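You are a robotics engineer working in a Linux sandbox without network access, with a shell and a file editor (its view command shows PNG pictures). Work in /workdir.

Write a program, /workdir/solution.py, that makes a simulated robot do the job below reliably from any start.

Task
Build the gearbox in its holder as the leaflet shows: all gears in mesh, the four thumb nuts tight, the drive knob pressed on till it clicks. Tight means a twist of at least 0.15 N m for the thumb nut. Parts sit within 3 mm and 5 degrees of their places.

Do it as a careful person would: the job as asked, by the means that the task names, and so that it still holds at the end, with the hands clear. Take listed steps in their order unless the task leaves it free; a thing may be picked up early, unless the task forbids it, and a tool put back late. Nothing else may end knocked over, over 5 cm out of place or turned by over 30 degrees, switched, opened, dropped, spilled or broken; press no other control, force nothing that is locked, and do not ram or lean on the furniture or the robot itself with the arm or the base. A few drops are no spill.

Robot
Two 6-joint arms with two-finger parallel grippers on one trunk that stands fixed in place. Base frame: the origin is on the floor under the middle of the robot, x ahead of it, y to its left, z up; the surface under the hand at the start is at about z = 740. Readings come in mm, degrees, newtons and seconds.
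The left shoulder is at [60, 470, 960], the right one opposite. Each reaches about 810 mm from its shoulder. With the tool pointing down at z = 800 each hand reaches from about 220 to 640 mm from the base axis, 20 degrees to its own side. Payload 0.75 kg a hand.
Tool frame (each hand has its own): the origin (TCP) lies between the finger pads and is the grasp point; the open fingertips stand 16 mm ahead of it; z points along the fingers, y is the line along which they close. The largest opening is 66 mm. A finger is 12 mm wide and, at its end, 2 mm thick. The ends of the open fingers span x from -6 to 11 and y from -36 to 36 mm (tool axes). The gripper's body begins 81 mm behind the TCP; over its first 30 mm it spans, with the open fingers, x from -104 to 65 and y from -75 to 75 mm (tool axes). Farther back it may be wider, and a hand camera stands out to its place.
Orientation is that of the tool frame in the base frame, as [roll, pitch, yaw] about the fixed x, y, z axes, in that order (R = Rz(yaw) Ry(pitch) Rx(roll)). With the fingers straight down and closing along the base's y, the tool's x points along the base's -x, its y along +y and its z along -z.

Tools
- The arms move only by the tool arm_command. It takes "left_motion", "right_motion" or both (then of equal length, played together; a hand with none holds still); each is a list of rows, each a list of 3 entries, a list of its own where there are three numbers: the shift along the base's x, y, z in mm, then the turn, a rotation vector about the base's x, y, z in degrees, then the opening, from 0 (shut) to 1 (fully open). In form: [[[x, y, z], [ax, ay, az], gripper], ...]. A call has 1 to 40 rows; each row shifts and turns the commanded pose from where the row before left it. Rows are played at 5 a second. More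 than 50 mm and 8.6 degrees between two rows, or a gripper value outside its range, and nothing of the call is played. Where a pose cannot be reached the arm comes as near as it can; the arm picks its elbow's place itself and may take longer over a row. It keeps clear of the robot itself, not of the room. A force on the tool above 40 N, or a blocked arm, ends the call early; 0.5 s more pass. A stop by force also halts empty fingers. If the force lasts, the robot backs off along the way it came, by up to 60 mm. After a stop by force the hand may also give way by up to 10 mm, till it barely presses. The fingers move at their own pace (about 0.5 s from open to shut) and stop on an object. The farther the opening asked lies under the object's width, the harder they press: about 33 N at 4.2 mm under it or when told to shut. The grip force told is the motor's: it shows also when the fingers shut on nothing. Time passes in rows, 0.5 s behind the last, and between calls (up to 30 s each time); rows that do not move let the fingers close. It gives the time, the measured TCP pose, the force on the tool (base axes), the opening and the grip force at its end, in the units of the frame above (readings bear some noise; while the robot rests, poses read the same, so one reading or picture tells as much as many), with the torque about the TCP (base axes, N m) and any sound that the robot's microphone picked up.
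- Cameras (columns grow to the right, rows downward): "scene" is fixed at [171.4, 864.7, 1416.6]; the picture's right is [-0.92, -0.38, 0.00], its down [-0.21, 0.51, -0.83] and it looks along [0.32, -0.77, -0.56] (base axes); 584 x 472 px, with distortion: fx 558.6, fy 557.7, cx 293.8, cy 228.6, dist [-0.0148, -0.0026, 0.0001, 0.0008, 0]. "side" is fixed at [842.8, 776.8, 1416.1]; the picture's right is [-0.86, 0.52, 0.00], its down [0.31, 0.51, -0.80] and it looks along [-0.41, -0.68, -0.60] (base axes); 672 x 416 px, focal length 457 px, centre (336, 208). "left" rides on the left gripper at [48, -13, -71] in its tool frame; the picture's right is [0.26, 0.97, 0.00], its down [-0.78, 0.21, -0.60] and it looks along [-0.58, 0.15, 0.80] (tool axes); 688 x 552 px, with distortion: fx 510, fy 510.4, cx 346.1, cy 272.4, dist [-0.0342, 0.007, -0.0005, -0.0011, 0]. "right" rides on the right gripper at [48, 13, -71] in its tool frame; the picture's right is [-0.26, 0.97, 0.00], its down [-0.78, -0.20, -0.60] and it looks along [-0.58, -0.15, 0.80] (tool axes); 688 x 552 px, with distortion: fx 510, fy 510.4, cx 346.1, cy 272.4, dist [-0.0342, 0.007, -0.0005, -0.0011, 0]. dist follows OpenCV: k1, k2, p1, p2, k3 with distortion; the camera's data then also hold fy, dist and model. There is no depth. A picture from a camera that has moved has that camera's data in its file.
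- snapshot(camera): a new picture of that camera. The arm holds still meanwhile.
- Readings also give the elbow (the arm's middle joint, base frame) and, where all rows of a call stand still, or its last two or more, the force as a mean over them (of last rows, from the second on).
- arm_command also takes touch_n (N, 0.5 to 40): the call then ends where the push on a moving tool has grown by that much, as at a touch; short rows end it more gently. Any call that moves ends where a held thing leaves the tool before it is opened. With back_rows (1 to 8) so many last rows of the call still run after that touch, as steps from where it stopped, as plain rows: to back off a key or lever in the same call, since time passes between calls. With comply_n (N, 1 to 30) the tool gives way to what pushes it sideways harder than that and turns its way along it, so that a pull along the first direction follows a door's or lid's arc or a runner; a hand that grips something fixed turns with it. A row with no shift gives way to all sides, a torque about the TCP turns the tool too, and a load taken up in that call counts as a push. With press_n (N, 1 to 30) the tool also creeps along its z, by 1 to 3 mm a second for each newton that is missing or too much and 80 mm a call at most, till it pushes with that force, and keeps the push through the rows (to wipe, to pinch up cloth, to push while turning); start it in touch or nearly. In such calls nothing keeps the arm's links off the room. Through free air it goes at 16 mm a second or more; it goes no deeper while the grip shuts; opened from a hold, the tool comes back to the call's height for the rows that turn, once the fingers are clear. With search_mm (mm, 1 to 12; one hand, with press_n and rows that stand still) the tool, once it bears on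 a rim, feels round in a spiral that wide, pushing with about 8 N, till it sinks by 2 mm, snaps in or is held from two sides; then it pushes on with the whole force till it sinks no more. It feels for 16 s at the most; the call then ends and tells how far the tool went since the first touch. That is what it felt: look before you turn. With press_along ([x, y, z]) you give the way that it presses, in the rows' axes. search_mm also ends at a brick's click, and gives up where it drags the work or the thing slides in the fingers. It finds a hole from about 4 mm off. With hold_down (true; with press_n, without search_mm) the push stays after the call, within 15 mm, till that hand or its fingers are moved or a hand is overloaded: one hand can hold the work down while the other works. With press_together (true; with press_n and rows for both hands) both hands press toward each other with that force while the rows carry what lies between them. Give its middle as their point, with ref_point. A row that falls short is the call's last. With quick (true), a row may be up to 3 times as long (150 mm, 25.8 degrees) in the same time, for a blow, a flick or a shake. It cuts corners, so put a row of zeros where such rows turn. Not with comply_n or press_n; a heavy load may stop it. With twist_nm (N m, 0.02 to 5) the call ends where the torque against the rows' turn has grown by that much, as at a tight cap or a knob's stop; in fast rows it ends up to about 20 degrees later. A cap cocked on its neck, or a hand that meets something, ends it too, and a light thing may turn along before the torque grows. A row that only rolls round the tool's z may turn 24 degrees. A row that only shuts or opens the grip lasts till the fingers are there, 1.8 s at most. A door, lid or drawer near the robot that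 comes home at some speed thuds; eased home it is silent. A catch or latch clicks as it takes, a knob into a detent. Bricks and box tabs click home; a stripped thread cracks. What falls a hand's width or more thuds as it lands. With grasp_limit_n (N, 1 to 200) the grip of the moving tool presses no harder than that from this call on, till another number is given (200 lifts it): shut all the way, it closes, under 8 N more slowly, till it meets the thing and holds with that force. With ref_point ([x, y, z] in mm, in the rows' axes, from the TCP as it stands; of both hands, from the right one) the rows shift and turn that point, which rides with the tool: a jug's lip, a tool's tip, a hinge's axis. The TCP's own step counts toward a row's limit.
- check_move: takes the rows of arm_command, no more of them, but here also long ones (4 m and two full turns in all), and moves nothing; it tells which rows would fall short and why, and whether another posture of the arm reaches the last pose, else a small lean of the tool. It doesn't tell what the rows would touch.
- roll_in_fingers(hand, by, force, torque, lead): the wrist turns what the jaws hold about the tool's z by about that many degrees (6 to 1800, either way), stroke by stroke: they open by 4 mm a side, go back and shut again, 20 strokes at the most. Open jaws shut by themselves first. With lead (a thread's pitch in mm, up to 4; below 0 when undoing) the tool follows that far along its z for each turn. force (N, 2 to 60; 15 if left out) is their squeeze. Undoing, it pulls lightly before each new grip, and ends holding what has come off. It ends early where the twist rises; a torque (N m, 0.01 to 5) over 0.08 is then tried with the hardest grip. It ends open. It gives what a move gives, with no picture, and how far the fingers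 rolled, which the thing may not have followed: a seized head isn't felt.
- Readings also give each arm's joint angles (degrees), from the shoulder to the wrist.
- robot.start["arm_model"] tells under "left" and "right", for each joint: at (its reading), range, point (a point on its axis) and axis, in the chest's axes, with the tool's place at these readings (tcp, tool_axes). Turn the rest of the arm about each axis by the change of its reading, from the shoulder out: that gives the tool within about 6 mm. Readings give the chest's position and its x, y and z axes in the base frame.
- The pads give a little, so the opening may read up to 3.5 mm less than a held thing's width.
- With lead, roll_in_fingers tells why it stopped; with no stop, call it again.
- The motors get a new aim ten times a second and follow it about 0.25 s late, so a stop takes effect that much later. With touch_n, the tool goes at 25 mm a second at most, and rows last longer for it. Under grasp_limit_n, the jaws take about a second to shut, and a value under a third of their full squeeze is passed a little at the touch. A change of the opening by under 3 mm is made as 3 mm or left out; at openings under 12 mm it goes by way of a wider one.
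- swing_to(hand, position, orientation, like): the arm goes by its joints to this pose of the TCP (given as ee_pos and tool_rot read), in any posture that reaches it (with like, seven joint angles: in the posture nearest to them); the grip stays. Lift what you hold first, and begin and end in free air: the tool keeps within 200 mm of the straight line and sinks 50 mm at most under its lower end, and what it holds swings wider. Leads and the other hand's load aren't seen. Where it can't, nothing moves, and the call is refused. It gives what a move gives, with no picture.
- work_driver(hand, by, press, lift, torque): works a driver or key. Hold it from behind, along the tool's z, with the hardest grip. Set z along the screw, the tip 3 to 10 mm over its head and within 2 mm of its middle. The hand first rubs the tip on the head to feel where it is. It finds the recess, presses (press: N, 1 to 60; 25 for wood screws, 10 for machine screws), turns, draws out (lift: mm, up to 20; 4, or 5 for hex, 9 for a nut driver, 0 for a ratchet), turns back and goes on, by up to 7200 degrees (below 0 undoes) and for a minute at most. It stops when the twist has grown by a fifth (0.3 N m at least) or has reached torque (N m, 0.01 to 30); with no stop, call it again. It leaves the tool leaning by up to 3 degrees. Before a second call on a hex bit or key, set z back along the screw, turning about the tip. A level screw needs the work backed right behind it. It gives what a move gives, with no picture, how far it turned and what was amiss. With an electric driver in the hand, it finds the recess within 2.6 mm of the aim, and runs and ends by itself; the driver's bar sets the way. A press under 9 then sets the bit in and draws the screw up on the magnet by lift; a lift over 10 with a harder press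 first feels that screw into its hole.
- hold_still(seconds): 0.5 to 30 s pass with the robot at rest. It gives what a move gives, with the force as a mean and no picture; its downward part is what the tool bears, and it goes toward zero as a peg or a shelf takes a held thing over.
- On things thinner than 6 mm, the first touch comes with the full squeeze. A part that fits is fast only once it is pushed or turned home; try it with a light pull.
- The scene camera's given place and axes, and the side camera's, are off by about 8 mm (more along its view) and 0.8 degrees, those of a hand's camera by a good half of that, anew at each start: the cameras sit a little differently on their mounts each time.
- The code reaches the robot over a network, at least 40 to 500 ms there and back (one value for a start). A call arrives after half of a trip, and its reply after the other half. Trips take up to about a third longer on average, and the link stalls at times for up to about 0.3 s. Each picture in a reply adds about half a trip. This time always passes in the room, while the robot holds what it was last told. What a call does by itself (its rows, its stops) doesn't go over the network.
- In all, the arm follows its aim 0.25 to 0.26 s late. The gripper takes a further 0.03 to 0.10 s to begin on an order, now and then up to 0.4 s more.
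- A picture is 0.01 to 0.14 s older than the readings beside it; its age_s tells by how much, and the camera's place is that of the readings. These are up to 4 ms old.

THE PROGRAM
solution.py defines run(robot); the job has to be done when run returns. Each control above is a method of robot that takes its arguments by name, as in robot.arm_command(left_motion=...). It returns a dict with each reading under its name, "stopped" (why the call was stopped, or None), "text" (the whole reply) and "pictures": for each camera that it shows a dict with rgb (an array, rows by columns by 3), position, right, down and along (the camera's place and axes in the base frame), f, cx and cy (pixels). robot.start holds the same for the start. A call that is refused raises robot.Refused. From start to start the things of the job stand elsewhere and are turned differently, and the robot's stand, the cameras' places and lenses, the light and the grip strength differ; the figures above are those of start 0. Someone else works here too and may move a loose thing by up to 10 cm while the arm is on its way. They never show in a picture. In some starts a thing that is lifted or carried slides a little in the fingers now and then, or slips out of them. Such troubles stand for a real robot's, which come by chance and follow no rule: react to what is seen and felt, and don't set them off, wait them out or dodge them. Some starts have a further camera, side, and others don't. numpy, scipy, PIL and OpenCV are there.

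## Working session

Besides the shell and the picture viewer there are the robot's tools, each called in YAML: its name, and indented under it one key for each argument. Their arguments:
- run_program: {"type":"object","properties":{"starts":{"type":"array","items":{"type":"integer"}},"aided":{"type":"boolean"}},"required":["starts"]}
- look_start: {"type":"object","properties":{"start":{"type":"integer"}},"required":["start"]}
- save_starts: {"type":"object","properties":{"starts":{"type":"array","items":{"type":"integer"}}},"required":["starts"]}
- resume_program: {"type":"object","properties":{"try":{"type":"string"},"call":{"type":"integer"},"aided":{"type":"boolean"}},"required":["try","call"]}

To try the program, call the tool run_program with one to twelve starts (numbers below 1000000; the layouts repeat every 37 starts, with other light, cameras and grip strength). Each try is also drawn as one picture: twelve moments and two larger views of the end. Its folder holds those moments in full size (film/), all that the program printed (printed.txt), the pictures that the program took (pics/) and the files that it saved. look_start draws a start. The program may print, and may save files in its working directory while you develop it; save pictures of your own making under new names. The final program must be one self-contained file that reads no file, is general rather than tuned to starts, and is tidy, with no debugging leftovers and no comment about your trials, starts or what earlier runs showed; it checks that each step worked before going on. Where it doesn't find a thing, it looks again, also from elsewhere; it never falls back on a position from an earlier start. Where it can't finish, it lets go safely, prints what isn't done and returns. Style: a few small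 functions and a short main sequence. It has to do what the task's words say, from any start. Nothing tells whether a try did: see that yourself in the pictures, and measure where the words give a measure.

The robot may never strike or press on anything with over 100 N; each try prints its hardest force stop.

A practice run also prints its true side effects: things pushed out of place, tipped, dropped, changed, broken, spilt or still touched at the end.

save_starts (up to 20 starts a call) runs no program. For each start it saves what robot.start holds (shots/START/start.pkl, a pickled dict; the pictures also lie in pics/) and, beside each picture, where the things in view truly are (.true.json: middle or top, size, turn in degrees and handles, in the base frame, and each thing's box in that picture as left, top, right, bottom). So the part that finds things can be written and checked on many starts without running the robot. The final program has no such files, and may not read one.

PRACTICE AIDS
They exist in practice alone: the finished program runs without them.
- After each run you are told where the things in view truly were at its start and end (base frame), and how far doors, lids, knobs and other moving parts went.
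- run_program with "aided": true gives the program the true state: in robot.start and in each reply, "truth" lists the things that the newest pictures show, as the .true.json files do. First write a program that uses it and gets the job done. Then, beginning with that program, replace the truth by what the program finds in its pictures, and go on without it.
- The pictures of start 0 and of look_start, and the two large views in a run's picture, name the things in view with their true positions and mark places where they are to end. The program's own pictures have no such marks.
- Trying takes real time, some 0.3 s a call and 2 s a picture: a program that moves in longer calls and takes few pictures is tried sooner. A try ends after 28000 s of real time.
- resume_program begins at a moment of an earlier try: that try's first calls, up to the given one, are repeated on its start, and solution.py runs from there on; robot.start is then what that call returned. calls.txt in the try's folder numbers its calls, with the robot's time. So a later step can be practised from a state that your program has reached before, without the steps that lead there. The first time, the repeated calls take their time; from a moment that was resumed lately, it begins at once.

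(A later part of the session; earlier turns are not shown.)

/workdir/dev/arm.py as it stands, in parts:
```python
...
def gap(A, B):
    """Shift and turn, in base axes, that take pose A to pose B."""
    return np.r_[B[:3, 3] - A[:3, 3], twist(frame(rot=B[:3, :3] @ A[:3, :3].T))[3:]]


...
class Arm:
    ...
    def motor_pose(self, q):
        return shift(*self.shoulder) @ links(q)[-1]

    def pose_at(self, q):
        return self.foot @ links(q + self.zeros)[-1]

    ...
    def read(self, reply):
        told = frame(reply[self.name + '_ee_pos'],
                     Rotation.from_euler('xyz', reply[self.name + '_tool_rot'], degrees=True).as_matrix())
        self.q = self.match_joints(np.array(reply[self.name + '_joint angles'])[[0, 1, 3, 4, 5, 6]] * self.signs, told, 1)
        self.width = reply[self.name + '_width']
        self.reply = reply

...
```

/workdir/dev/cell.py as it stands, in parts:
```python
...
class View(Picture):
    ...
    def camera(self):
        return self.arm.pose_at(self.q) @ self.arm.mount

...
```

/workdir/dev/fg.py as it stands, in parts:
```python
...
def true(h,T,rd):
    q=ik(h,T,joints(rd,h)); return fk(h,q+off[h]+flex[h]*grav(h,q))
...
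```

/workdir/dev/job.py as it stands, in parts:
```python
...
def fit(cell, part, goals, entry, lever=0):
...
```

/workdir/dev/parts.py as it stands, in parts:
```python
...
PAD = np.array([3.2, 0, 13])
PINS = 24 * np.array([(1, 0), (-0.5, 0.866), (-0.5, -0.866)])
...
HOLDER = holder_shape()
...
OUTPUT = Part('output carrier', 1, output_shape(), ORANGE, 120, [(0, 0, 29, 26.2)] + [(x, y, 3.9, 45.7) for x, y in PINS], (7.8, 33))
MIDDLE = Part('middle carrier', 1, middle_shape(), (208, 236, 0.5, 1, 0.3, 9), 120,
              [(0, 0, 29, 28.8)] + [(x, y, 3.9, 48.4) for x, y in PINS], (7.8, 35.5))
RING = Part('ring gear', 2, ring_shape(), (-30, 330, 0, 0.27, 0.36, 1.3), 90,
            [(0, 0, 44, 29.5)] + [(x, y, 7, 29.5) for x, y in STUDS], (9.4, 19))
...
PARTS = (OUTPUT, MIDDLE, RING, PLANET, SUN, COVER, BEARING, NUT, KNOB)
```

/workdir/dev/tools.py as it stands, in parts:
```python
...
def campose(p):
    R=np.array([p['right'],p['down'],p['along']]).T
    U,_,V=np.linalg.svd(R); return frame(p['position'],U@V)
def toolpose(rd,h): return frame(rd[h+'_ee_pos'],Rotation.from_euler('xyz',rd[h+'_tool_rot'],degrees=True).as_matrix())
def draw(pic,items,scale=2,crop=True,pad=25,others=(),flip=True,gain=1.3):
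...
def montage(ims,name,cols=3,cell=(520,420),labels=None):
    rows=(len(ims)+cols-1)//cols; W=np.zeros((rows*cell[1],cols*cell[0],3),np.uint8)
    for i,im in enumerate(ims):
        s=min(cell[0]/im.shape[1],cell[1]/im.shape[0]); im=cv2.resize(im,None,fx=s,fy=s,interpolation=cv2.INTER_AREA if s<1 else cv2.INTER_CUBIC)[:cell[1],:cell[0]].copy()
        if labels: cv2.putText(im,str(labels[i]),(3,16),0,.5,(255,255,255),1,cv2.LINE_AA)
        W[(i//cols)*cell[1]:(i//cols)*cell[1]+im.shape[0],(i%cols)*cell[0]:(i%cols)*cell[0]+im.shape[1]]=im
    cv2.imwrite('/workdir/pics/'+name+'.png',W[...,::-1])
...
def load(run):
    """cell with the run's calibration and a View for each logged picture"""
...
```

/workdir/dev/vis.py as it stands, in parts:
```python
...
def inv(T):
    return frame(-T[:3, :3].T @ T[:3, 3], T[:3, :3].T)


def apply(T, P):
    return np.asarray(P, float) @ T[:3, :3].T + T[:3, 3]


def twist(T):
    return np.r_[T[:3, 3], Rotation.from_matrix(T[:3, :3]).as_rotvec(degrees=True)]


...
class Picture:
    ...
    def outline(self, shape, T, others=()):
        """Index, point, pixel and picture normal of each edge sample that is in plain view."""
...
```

View /workdir/pics/a.png

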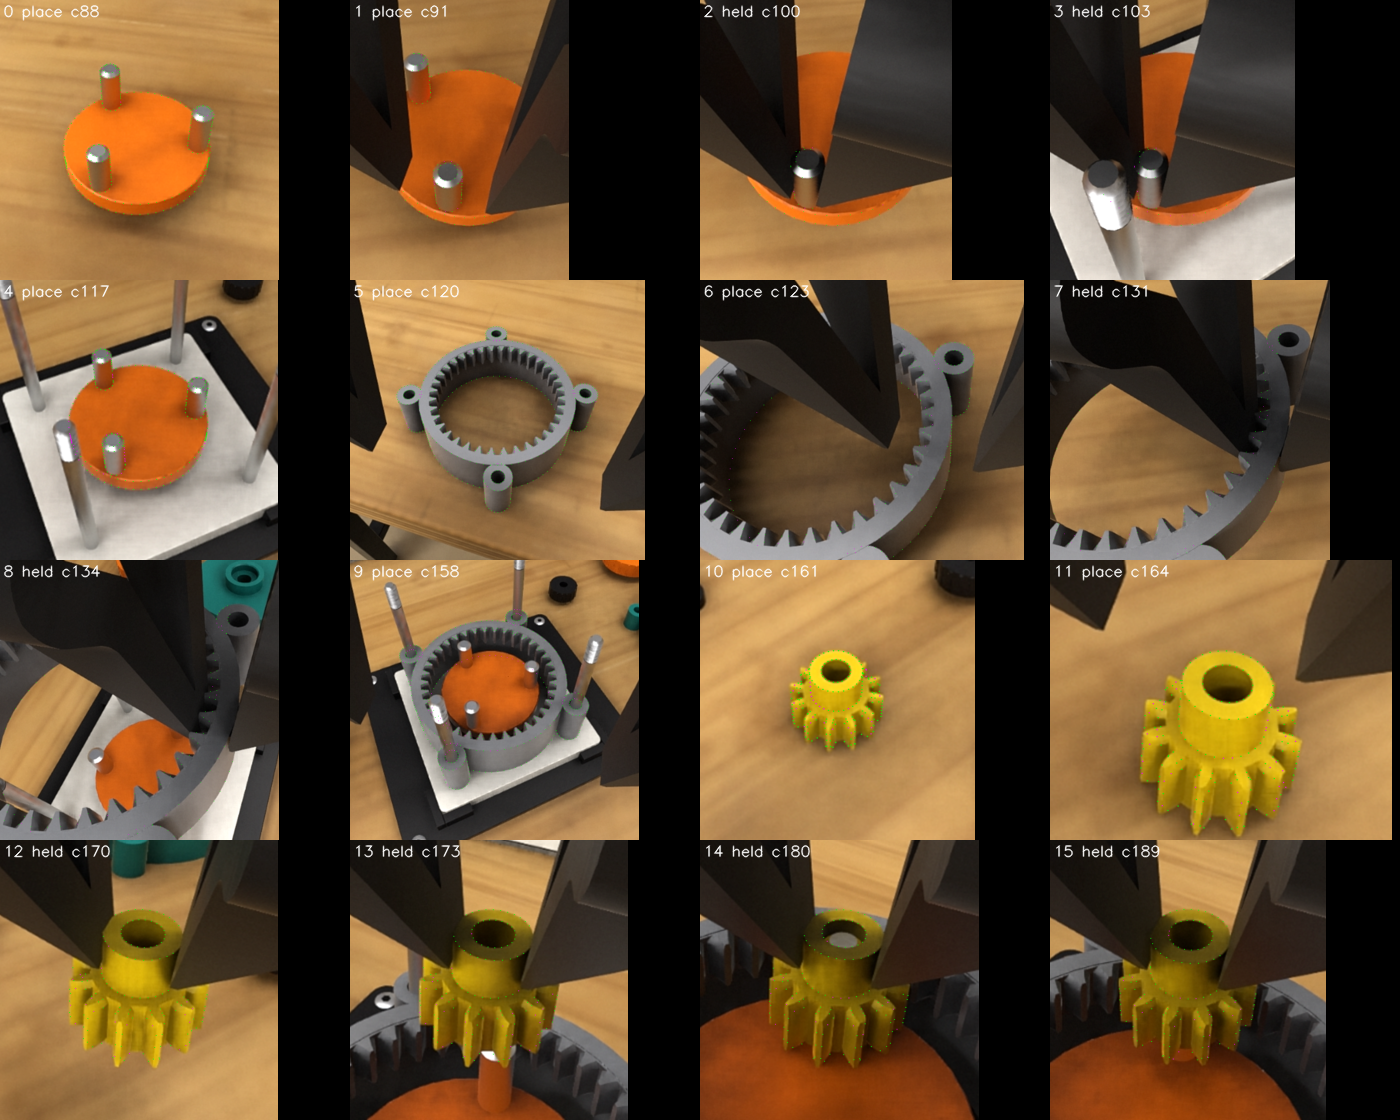

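```bash
cd /workdir/dev; cat > f10.py <<'E'
from tools import *
from cell import *
import sys
c,V,D=load(sys.argv[1]); P={p.name:p for p in PARTS}
last=None
for i,v in enumerate(V):
    if v.tag=='held' and last=='place':
        p=P[v.log['part']]; H=v.arm.mount@v.log['T']; pad=apply(inv(H),PAD)
        if p in(OUTPUT,MIDDLE): ax=PINS[np.argmin(np.linalg.norm(PINS-pad[:2],axis=1))]
        elif p is RING: ax=pad[:2]/np.linalg.norm(pad[:2])*39.3
        else: ax=np.zeros(2)
        print(i,p.name,v.arm.name,'grip point in tool',apply(H,(*ax,pad[2]))-PAD,'pad z in part %.1f'%pad[2],'width',v.log['width'])
    last=v.tag
for a in c.arms: print(a.errors)
E
python3 f10.py 016_start12; grep -A2 -E "at pick" ../runs/016_start12/printed.txt | cut -c1-100
```

```text
2 output carrier left grip point in tool [-1.69  0.34 -0.  ] pad z in part 36.4 width 6.7
7 ring gear left grip point in tool [ 0.01 -0.22  0.  ] pad z in part 20.5 width 8.1
12 planet gear left grip point in tool [-1.71  0.17  0.8 ] pad z in part 17.6 width 13.7
25 planet gear left grip point in tool [-1.    0.15  0.16] pad z in part 19.6 width 12.9
38 planet gear left grip point in tool [-1.03  0.2   0.49] pad z in part 18.5 width 13.3
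[-0.36 -0.06 -0.22  2.    0.58  3.22 -2.    7.29 -0.37 -0.24  0.29  0.27  0.1  -1.06 -1.04  0.04  0.19]
[ 0.42  0.37 -0.66 -0.66  0.02 -1.61 -4.67  6.71 -0.67 -0.26  0.09  0.08 -0.1   1.06 -0.74  0.04 -0.  ]
  at pick [-0.77  0.36 -0.71  0.55 -0.18 -0.63]
  closed [-0.42 -0.96 -0.68  0.92 -0.15 -0.82] 6.7
  in hand [-0.11 -2.69  0.65 -0.51  0.47 -0.39] share 0.92 width 6.7
--
  at pick [0.21 1.09 0.82 0.05 0.61 0.27]
  closed [0.57 0.94 0.83 0.06 0.64 0.27] 8.1
  in hand [ 0.74 -0.49  1.03  0.18  0.02  2.64] share 0.79 width 8.1
--
  at pick [ 0.05 -1.64  0.25 -0.15  0.22  0.27]
  closed [-0.86 -1.76  0.01 -0.19  0.01  0.57] 13.7
  in hand [-0.23 -3.19  1.57 -0.38  0.76 -0.22] share 0.86 width 13.7
--
  at pick [-1.04 -0.58 -2.9   0.29 -0.59 -0.42]
  closed [-1.83 -0.27 -3.06  0.51 -0.79 -0.91] 12.9
  in hand [-0.45 -2.76  1.26 -0.46  1.87  2.39] share 0.85 width 12.9
--
  at pick [-0.8  -1.82  0.12 -0.08 -0.31  0.61]
  closed [-2.4  -2.9  -0.13  0.11 -0.81  0.54] 13.3
  in hand [ 1.87 -3.75  1.45  0.94 -0.76  2.47] share 0.85 width 13.3
```

```bash
cd /workdir/dev; cat > f11.py <<'E'
from tools import *
from cell import *
import sys
c,V,D=load('016_start12'); P={p.name:p for p in PARTS}
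car=V[4].camera@V[4].log['T']; ring=V[9].camera@V[9].log['T']; print(twist(inv(c.holder)@car),twist(inv(c.holder)@ring))
ims=[]
for i in (3,8,13,14,15):
    v=V[i]; C=inv(v.camera); held=(P[v.log['part']].shape,v.log['T'])
    items={'holder':(HOLDER,C@c.holder)}
    if i>4: items['car']=(OUTPUT.shape,C@car)
    if i>9: items['ring']=(RING.shape,C@ring)
    for n,(sh,T) in items.items():
        oth=[v.fingers,held]+[x for k,x in items.items() if k!=n]
        U,share,_=v.fit(sh,T,(5,5,5,.05,.05,3),oth,(14,10,8,6,4,3,2,2))
        print(i,n,'shift in base',(v.camera@U)[:3,3]-(v.camera@T)[:3,3],'in tool',v.arm.mount[:3,:3]@(U[:3,3]-T[:3,3]),'%.2f'%share,len(v.outline(sh,U,oth)[0]))
    print('   held at',twist(inv(c.holder)@v.camera@held[1]))
    ims.append(draw(v,[held]+list(items.values()),2,crop=False,others=[v.fingers]))
montage(ims[1:],'a',2,(800,640))
E
python3 f11.py
```

```text
[-0.57 -0.17 -8.6   0.02 -0.   14.91] [-0.23  0.06  0.29  0.01 -0.05  0.14]
3 holder shift in base [-0.06 -0.61 -0.13] in tool [-0.38 -0.48  0.12] 0.84 160
   held at [-4.77  4.51  5.95  0.52  0.27 14.91]
8 holder shift in base [-0.34 -0.55 -0.2 ] in tool [-0.54 -0.36  0.2 ] 0.79 107
8 car shift in base [ 0.21 -0.25 -0.05] in tool [-0.26  0.2   0.04] 0.85 72
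   held at [-1.35  5.56 84.93  0.69  0.83  0.35]
13 holder shift in base [ 0.45 -0.05 -0.64] in tool [-0.11 -0.19  0.76] 0.95 43
13 car shift in base [-1.06 -0.72  1.28] in tool [ 0.51 -0.39 -1.7 ] 0.90 42
13 ring shift in base [-0.17  0.2   0.05] in tool [ 0.09  0.24 -0.08] 0.82 106
   held at [18.04  6.71 48.98  1.3  -1.52 73.68]
14 holder shift in base [0. 0. 0.] in tool [0. 0. 0.] 0.00 11
14 car shift in base [ 0.91  0.6  -0.55] in tool [-0.69  0.35  0.95] 0.91 56
14 ring shift in base [-0.15  0.53  0.16] in tool [-0.05  0.55 -0.13] 0.83 109
   held at [22.13  6.83 18.25  0.25  0.1  74.17]
15 holder shift in base [-0.16 -0.72 -0.1 ] in tool [ 0.33 -0.66 -0.08] 0.88 17
15 car shift in base [ 2.74  0.47 -1.09] in tool [-1.98 -0.24  2.22] 0.91 33
15 ring shift in base [ 1.07 -0.96  0.04] in tool [-0.75 -1.19  0.3 ] 0.84 108
   held at [24.08  6.75 28.48 -2.98 -5.03 72.66]
```

View /workdir/pics/a.png

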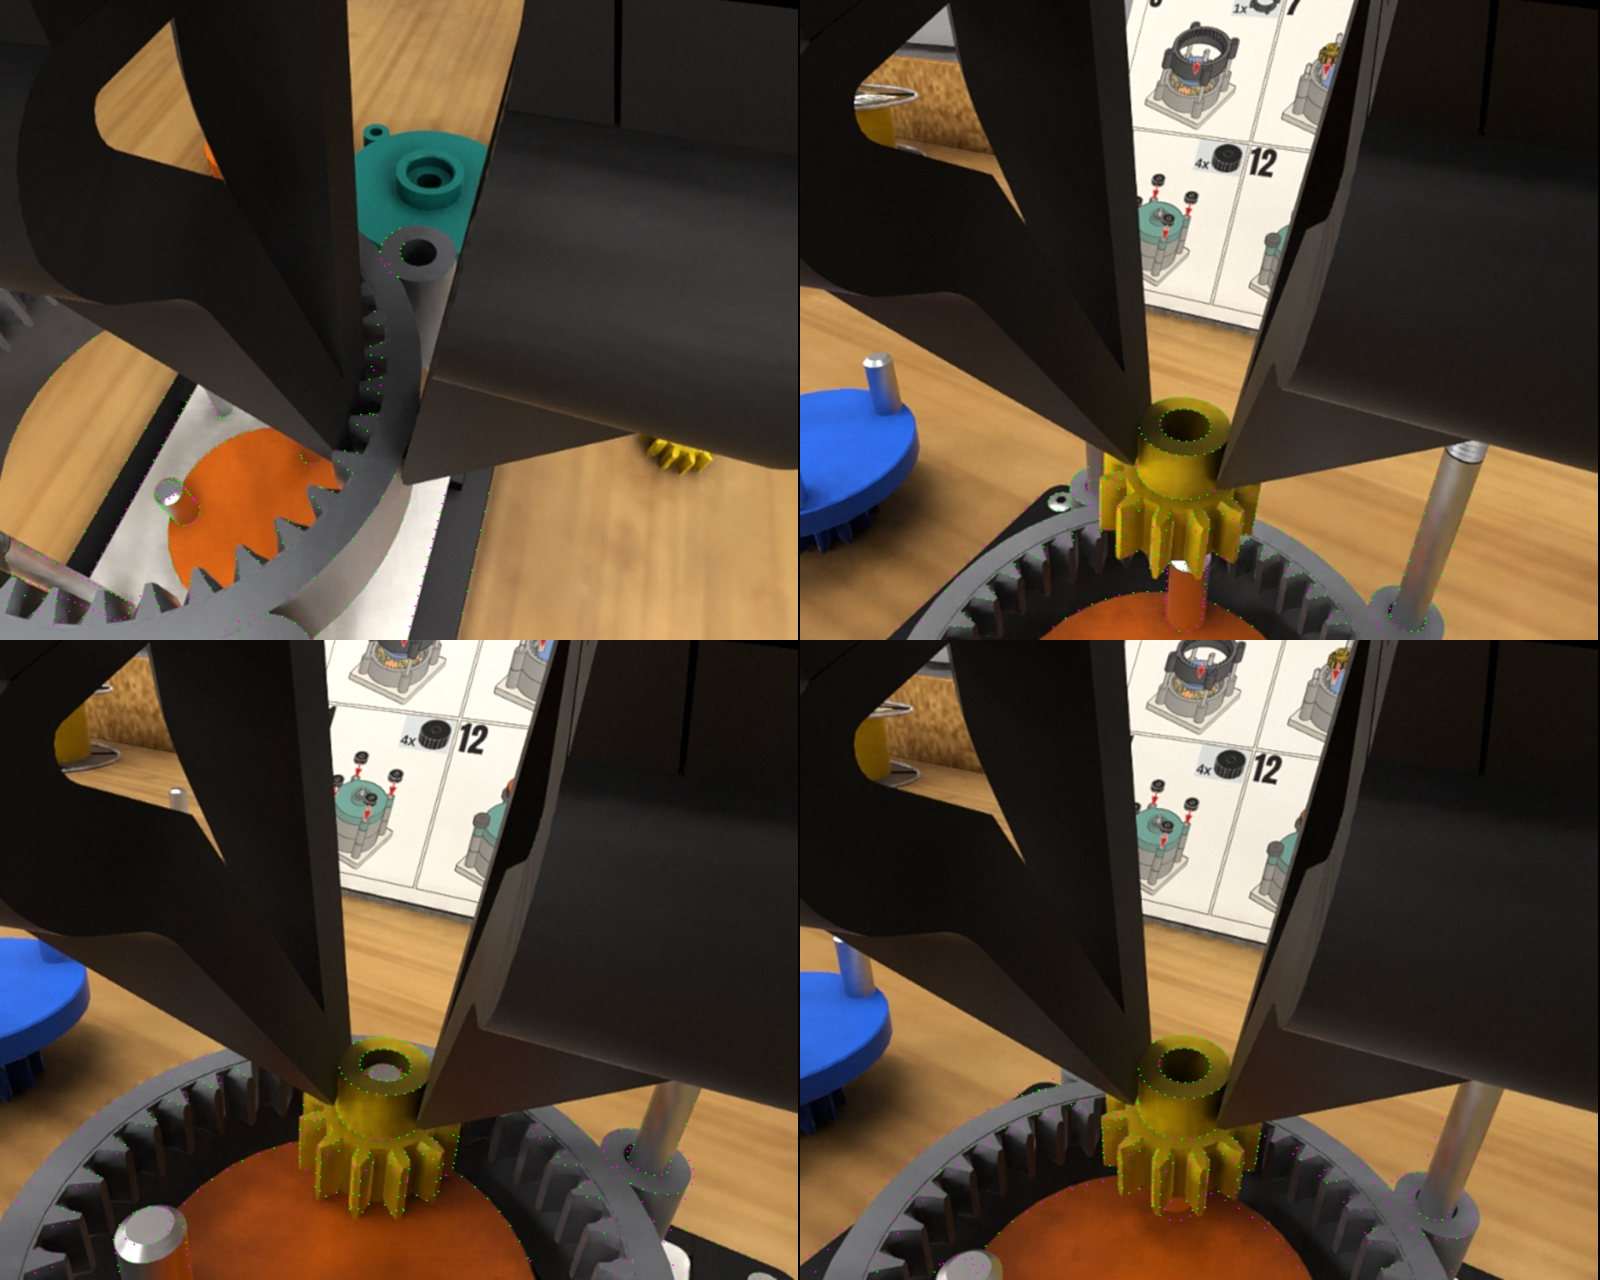

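```bash
cd /workdir/dev; cat > f12.py <<'E'
from tools import *
from cell import *
import sys
for run in ('016_start12','014_start6'):
  c,V,D=load(run); TR={t[0]:t for t in D['trace']}
  for i,v in list(enumerate(V))[:44:2 if run[2]=='6' else 4]:
    t=TR.get(v.log['call']-1)
    if not t: continue
    a=v.arm; a.read(t[3]); T=toolpose(t[3],a.name); C=campose(v.log['pic'])
    print(i,a.name,v.tag,twist(inv(a.pose)@a.pose_at(v.q)),twist(inv(T@a.given_mount)@C),twist(inv(a.motor_pose(a.q))@T), v.log['pic'].get('age_s'))
E
python3 f12.py
```

```text
0 left place [ 2.33  0.06  0.82 -0.05 -0.02 -0.04] [ 1.18 -2.34 -0.63 -0.03  0.02 -0.05] [-0.   -0.    0.01 -0.05 -0.    0.  ] 0.029
2 left held [ 2.14 -0.45  1.02 -0.07 -0.03  0.  ] [ 0.55 -2.56 -0.56 -0.02  0.07  0.04] [ 0.01 -0.    0.   -0.   -0.05  0.  ] 0.04
4 left place [ 2.13 -0.78  0.78 -0.07 -0.   -0.08] [ 0.33 -2.82 -0.94 -0.01  0.1  -0.05] [ 0.   -0.    0.   -0.03 -0.03 -0.  ] 0.033
6 left place [ 2.21 -0.66  0.96 -0.06 -0.04 -0.02] [ 0.43 -2.54 -0.6   0.    0.04  0.03] [ 0.01  0.   -0.01 -0.03 -0.06 -0.03] 0.023
8 left held [ 1.15 -0.84  0.81 -0.01  0.06 -0.07] [-0.85 -2.58 -0.66  0.01  0.11 -0.02] [ 0.01 -0.   -0.    0.02 -0.   -0.01] 0.036
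10 left place [ 2.01 -1.16  0.91 -0.01  0.   -0.08] [-0.12 -2.7  -0.8   0.02  0.07 -0.06] [ 0.01  0.   -0.   -0.   -0.04 -0.01] 0.023
12 left held [ 1.98 -1.14  0.52 -0.04 -0.06  0.01] [-0.16 -2.39 -1.21 -0.04  0.07  0.04] [ 0.01  0.01 -0.01  0.02 -0.05  0.  ] 0.02
14 left held [ 1.84 -0.03  0.34 -0.07 -0.08 -0.03] [ 0.98 -1.62 -0.63 -0.04  0.08  0.01] [ 0.01  0.01 -0.01  0.   -0.07 -0.01] 0.016
16 left held [ 2.15  0.14  0.78 -0.11 -0.04 -0.02] [ 1.47 -2.16 -0.42 -0.08  0.03  0.  ] [-0.   -0.01 -0.   -0.06  0.01 -0.01] 0.038
18 left held [ 1.94  0.08  0.53 -0.11 -0.07 -0.05] [ 1.21 -1.82 -0.52 -0.06  0.08  0.01] [ 0.   -0.   -0.   -0.02 -0.05 -0.02] 0.025
20 left held [ 2.02 -0.15  0.54 -0.03 -0.07 -0.05] [ 1.18 -1.96 -0.6  -0.05  0.02 -0.02] [ 0.01  0.02 -0.02 -0.   -0.04 -0.03] 0.039
22 left place [ 1.95 -0.6   1.11 -0.11 -0.01 -0.06] [ 0.48 -3.   -0.6  -0.07  0.1   0.  ] [-0.01 -0.    0.   -0.01  0.   -0.02] 0.021
24 left place [ 1.77 -1.1   0.75 -0.06 -0.03 -0.03] [-0.15 -2.55 -0.93 -0.05  0.09 -0.01] [ 0.01  0.   -0.    0.   -0.02  0.01] 0.018
26 left held [ 1.77 -0.8   0.88 -0.08 -0.02 -0.  ] [ 0.24 -2.56 -0.73 -0.05  0.06  0.03] [ 0.    0.01 -0.01 -0.01 -0.02 -0.01] 0.042
28 left held [ 2.13 -1.12  0.78 -0.07  0.    0.01] [-0.01 -2.69 -1.07 -0.03  0.07  0.05] [ 0.    0.   -0.    0.   -0.01  0.  ] 0.038
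30 left held [ 2.17 -0.9   0.35 -0.06 -0.03 -0.  ] [ 0.12 -2.27 -1.38 -0.02  0.08  0.04] [ 0.01  0.   -0.01  0.01 -0.05 -0.  ] 0.019
32 left held [ 2.1  -0.79  0.52 -0.05 -0.04 -0.01] [ 0.21 -2.24 -1.16 -0.01  0.05  0.01] [ 0.01  0.   -0.01 -0.04 -0.06 -0.  ] 0.026
34 left held [ 2.06 -0.7   0.5  -0.02 -0.04 -0.01] [ 0.15 -2.16 -1.14 -0.01  0.07 -0.01] [ 0.01  0.   -0.01 -0.01 -0.05  0.03] 0.037
36 left place [ 2.1  -1.1   0.89 -0.05 -0.01 -0.02] [-0.11 -2.69 -0.78 -0.02  0.08  0.05] [ 0.    0.   -0.    0.03 -0.02 -0.02] 0.036
38 left held [ 1.48 -0.41  0.11 -0.04  0.02 -0.04] [ 0.3  -2.18 -1.1  -0.03  0.06  0.  ] [ 0.01 -0.   -0.01 -0.04 -0.03 -0.01] 0.03
40 left held [ 2.17  0.04  0.38 -0.01 -0.1   0.02] [ 1.35 -1.96 -0.76 -0.11  0.    0.03] [ 0.01  0.02 -0.    0.04 -0.01 -0.02] 0.046
42 left held [ 2.25  0.1   0.38 -0.1  -0.11 -0.04] [ 1.21 -2.   -0.8  -0.09  0.11  0.03] [ 0.01  0.02 -0.01  0.03 -0.06 -0.01] 0.034
0 left sweep [ 0.81 -0.09  0.34 -0.1  -0.01 -0.02] [ 0.03 -1.06 -0.08 -0.1   0.09  0.04] [-0.02  0.01 -0.02  0.02  0.06  0.  ] 0.137
4 left sweep [ 0.35 -0.75 -0.03 -0.1   0.01 -0.07] [-0.77 -0.5  -0.28 -0.    0.13  0.04] [ 0.   -0.   -0.    0.02 -0.03 -0.02] 0.121
8 left sweep [-0.05 -0.89 -0.14 -0.06  0.07 -0.05] [-1.    0.04 -0.17  0.09  0.07  0.02] [ 0.    0.    0.   -0.02 -0.03 -0.03] 0.115
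12 right sweep [-0.13  0.06 -0.13 -0.09 -0.   -0.02] [0.07 0.19 0.04 0.02 0.09 0.02] [-0.02  0.   -0.01 -0.01  0.    0.01] 0.129
16 right sweep [-0.11 -0.08 -0.47 -0.02 -0.13 -0.  ] [-0.1   0.26 -0.19 -0.12  0.08  0.08] [-0.01 -0.   -0.    0.04  0.02 -0.02] 0.119
20 left holder [-0.42 -1.03  0.04  0.02  0.05 -0.03] [-1.14  0.02  0.13  0.02  0.03 -0.02] [-0.    0.01 -0.    0.02  0.02  0.01] 0.133
24 left holder [ 0.48 -0.57 -0.58 -0.05 -0.03  0.03] [-0.33 -0.18 -0.82  0.   -0.03  0.06] [ 0.    0.   -0.   -0.04 -0.04 -0.04] 0.123
28 left holder [ 0.96 -0.35 -0.16  0.01 -0.03  0.01] [ 0.05 -0.73 -0.68 -0.   -0.08 -0.02] [-0.   -0.   -0.   -0.06 -0.01 -0.02] 0.136
32 right holder [-0.35 -0.44 -0.07  0.01 -0.13  0.07] [-0.31  0.33  0.38 -0.04  0.02  0.07] [ 0.01  0.01 -0.    0.05 -0.08  0.03] 0.121
36 right holder [-0.29 -0.08 -0.07 -0.08 -0.02  0.09] [0.05 0.23 0.2  0.03 0.01 0.12] [ 0.    0.    0.   -0.   -0.03  0.  ] 0.128
40 right drive knob [-0.08  0.05 -0.01 -0.07 -0.03  0.05] [ 0.08 -0.05  0.12 -0.04  0.05  0.06] [-0.01  0.   -0.   -0.01  0.04  0.04] 0.102
```

```bash
cd /workdir/dev; cat > f13.py <<'E'
from tools import *
from cell import *
import sys
for run in ('016_start12','014_start12','014_start6'):
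  c,V,D=load(run); TR={t[0]:t for t in D['trace']}
  for a in c.arms:
    A=[];b=[];J=[];K=[]
    for v in V:
        t=TR.get(v.log['call']-1)
        if not t or v.arm is not a: continue
        T=toolpose(t[3],a.name); C=campose(v.log['pic'])
        A.append(np.c_[np.eye(3),T[:3,:3]]); b.append(C[:3,3]-(T@a.given_mount)[:3,3])
        q=np.array(t[3][a.name+'_joint angles'])[[0,1,3,4,5,6]]*a.signs
        J.append(gap(a.motor_pose(q),T)); K.append(gap(a.motor_pose(q)@a.given_mount,C))
    if not A: continue
    A=np.vstack(A);b=np.concatenate(b); x=np.linalg.lstsq(A,b,rcond=None)[0]
    print(run,a.name,len(J),x,'res',(A@x-b).reshape(-1,3).std(0),'\n   ee-FK',np.mean(J,0),np.std(J,0),'\n   cam-FK',np.mean(K,0),np.std(K,0))
for s in (0,6,12):
    st=pickle.load(open(f'/workdir/shots/{s}/start.pkl','rb')); print(s,st['chest position'],[st['arm_model'][h]['point'][1] for h in('left','right')])
    for h in('left','right'): print(twist(inv(toolpose(st,h))@campose(st['pictures'][h])))
E
python3 f13.py
```

```text
016_start12 left 45 [-1.16  0.73 -0.27  1.28 -0.42  0.76] res [0.17 0.16 0.13] 
   ee-FK [ 0.12  0.08  0.17 -0.02 -0.05  0.03] [0.23 0.22 0.3  0.04 0.05 0.06] 
   cam-FK [-2.09  0.72 -1.19  0.04 -0.08  0.09] [0.32 0.6  0.34 0.05 0.04 0.05]
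014_start12 left 20 [-1.21  0.59  0.09  1.34 -0.22  1.17] res [0.18 0.14 0.15] 
   ee-FK [ 0.16  0.05  0.08 -0.02 -0.03  0.05] [0.3  0.24 0.29 0.05 0.04 0.06] 
   cam-FK [-2.18  1.03 -0.86  0.03 -0.06  0.1 ] [0.35 0.76 0.46 0.05 0.04 0.04]
014_start12 right 24 [ 0.22 -0.19 -0.2   0.9   0.2   0.46] res [0.14 0.13 0.13] 
   ee-FK [ 0.04  0.07 -0.    0.02 -0.02 -0.03] [0.25 0.22 0.22 0.06 0.05 0.05] 
   cam-FK [-0.46 -0.43 -0.62  0.07 -0.04 -0.  ] [0.32 0.46 0.45 0.05 0.04 0.04]
014_start6 left 20 [-0.92 -0.53 -0.01  0.01  0.08 -0.05] res [0.16 0.15 0.16] 
   ee-FK [ 0.18  0.12  0.11 -0.01 -0.02  0.06] [0.33 0.2  0.33 0.06 0.06 0.04] 
   cam-FK [-0.74 -0.36  0.13  0.07 -0.05  0.05] [0.24 0.23 0.28 0.06 0.05 0.05]
014_start6 right 24 [ 0.3   0.08  0.07  0.05 -0.06  0.05] res [0.17 0.11 0.16] 
   ee-FK [ 0.13  0.09  0.04  0.01 -0.02 -0.04] [0.27 0.23 0.33 0.04 0.06 0.06] 
   cam-FK [ 0.39  0.11  0.02  0.12 -0.04 -0.06] [0.29 0.22 0.26 0.05 0.05 0.05]
0 [-0.1, -0.1, 960.1] [[60.0, 470.0, 0.0], [60.0, -470.0, 0.0]]
[ 48.07 -14.02 -71.03 -31.15 -23.95  72.46]
[ 48.02  13.16 -70.62 -25.69 -33.39 100.74]
6 [-0.1, 0.0, 960.0] [[60.0, 470.0, 0.0], [60.0, -470.0, 0.0]]
[ 48.82 -13.24 -70.84 -31.25 -23.94  72.45]
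[ 47.8   12.71 -70.65 -25.72 -33.32 100.81]
12 [0.0, 0.2, 960.1] [[60.0, 470.0, 0.0], [60.0, -470.0, 0.0]]
[ 50.69 -12.27 -69.78 -31.21 -23.96  72.4 ]
[ 48.77  12.86 -70.38 -25.72 -33.27 100.76]
```

```bash
cd /workdir/dev; cat > f14.py <<'E'
import json,glob,numpy as np
for s in range(37):
    T={}
    for f in glob.glob(f'/workdir/shots/{s}/pics/*.true.json'):
        d=json.load(open(f))
        for t in (d if isinstance(d,list) else d.get('things',[])):
            c=t.get('centre') or t.get('middle'); T[(t['name'],tuple(c))]=1
    near=[(n[:6],int(c[0]),int(c[1])) for n,c in T if c[0]<295]
    far=[(n[:6],int(c[0]),int(c[1])) for n,c in T if np.hypot(c[0]-60,abs(c[1])-470)>660]
    print(s,near,'far',far)
E
python3 f14.py || (ls /workdir/shots/0 /workdir/shots/0/pics; head -c 600 /workdir/shots/0/pics/*scene.true.json)
```

```text
0 [] far []
1 [('planet', 291, 86)] far [('gearbo', 608, -82)]
2 [('output', 291, 203), ('planet', 259, -1)] far []
3 [('planet', 270, 197)] far [('thumb ', 634, 37)]
4 [] far []
5 [('thumb ', 272, 160)] far [('planet', 576, -51)]
6 [] far [('planet', 646, -138)]
7 [('planet', 275, -313), ('planet', 286, 175), ('thumb ', 238, 19), ('thumb ', 213, 219)] far []
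8 [] far []
9 [] far []
10 [] far [('planet', 690, -216)]
11 [('planet', 266, -261), ('thumb ', 264, -21)] far [('thumb ', 621, -106)]
12 [] far [('thumb ', 608, 0)]
13 [] far [('planet', 696, 123), ('gearbo', 550, -7)]
14 [] far [('thumb ', 684, 135)]
15 [] far [('middle', 629, 2)]
16 [] far [('gearbo', 582, -61), ('thumb ', 642, 86)]
17 [('planet', 277, 163)] far [('gearbo', 577, -2)]
18 [('planet', 276, -345), ('planet', 256, -278), ('thumb ', 278, -51)] far [('planet', 606, -31), ('thumb ', 606, 35)]
19 [('planet', 272, 49), ('planet', 292, -232)] far [('planet', 596, -73), ('thumb ', 598, 20)]
20 [('planet', 265, 174)] far [('planet', 609, -60)]
21 [('planet', 272, -116), ('planet', 283, -245), ('ball b', 289, -319)] far [('planet', 618, -86)]
22 [] far [('middle', 652, 170), ('planet', 671, -68), ('thumb ', 619, -41)]
23 [] far [('planet', 569, -35)]
24 [('planet', 269, -49)] far []
25 [('planet', 264, -36), ('planet', 278, 121)] far [('planet', 578, -23), ('planet', 579, 55)]
26 [] far [('thumb ', 638, -126)]
27 [('planet', 281, -134), ('ball b', 263, -232), ('thumb ', 198, -251)] far []
28 [('planet', 284, -296)] far [('thumb ', 580, 41)]
29 [('planet', 274, 114), ('planet', 289, -153)] far []
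30 [] far [('thumb ', 606, 67)]
31 [] far [('sun ge', 660, 188), ('planet', 654, 50)]
32 [('planet', 289, 168)] far [('gearbo', 581, -4)]
33 [('planet', 259, -340)] far [('sun ge', 601, -61), ('planet', 598, 41)]
34 [('planet', 278, -62)] far []
35 [('planet', 275, -254)] far [('planet', 603, -26)]
36 [] far [('planet', 641, -45), ('planet', 642, 38)]
```

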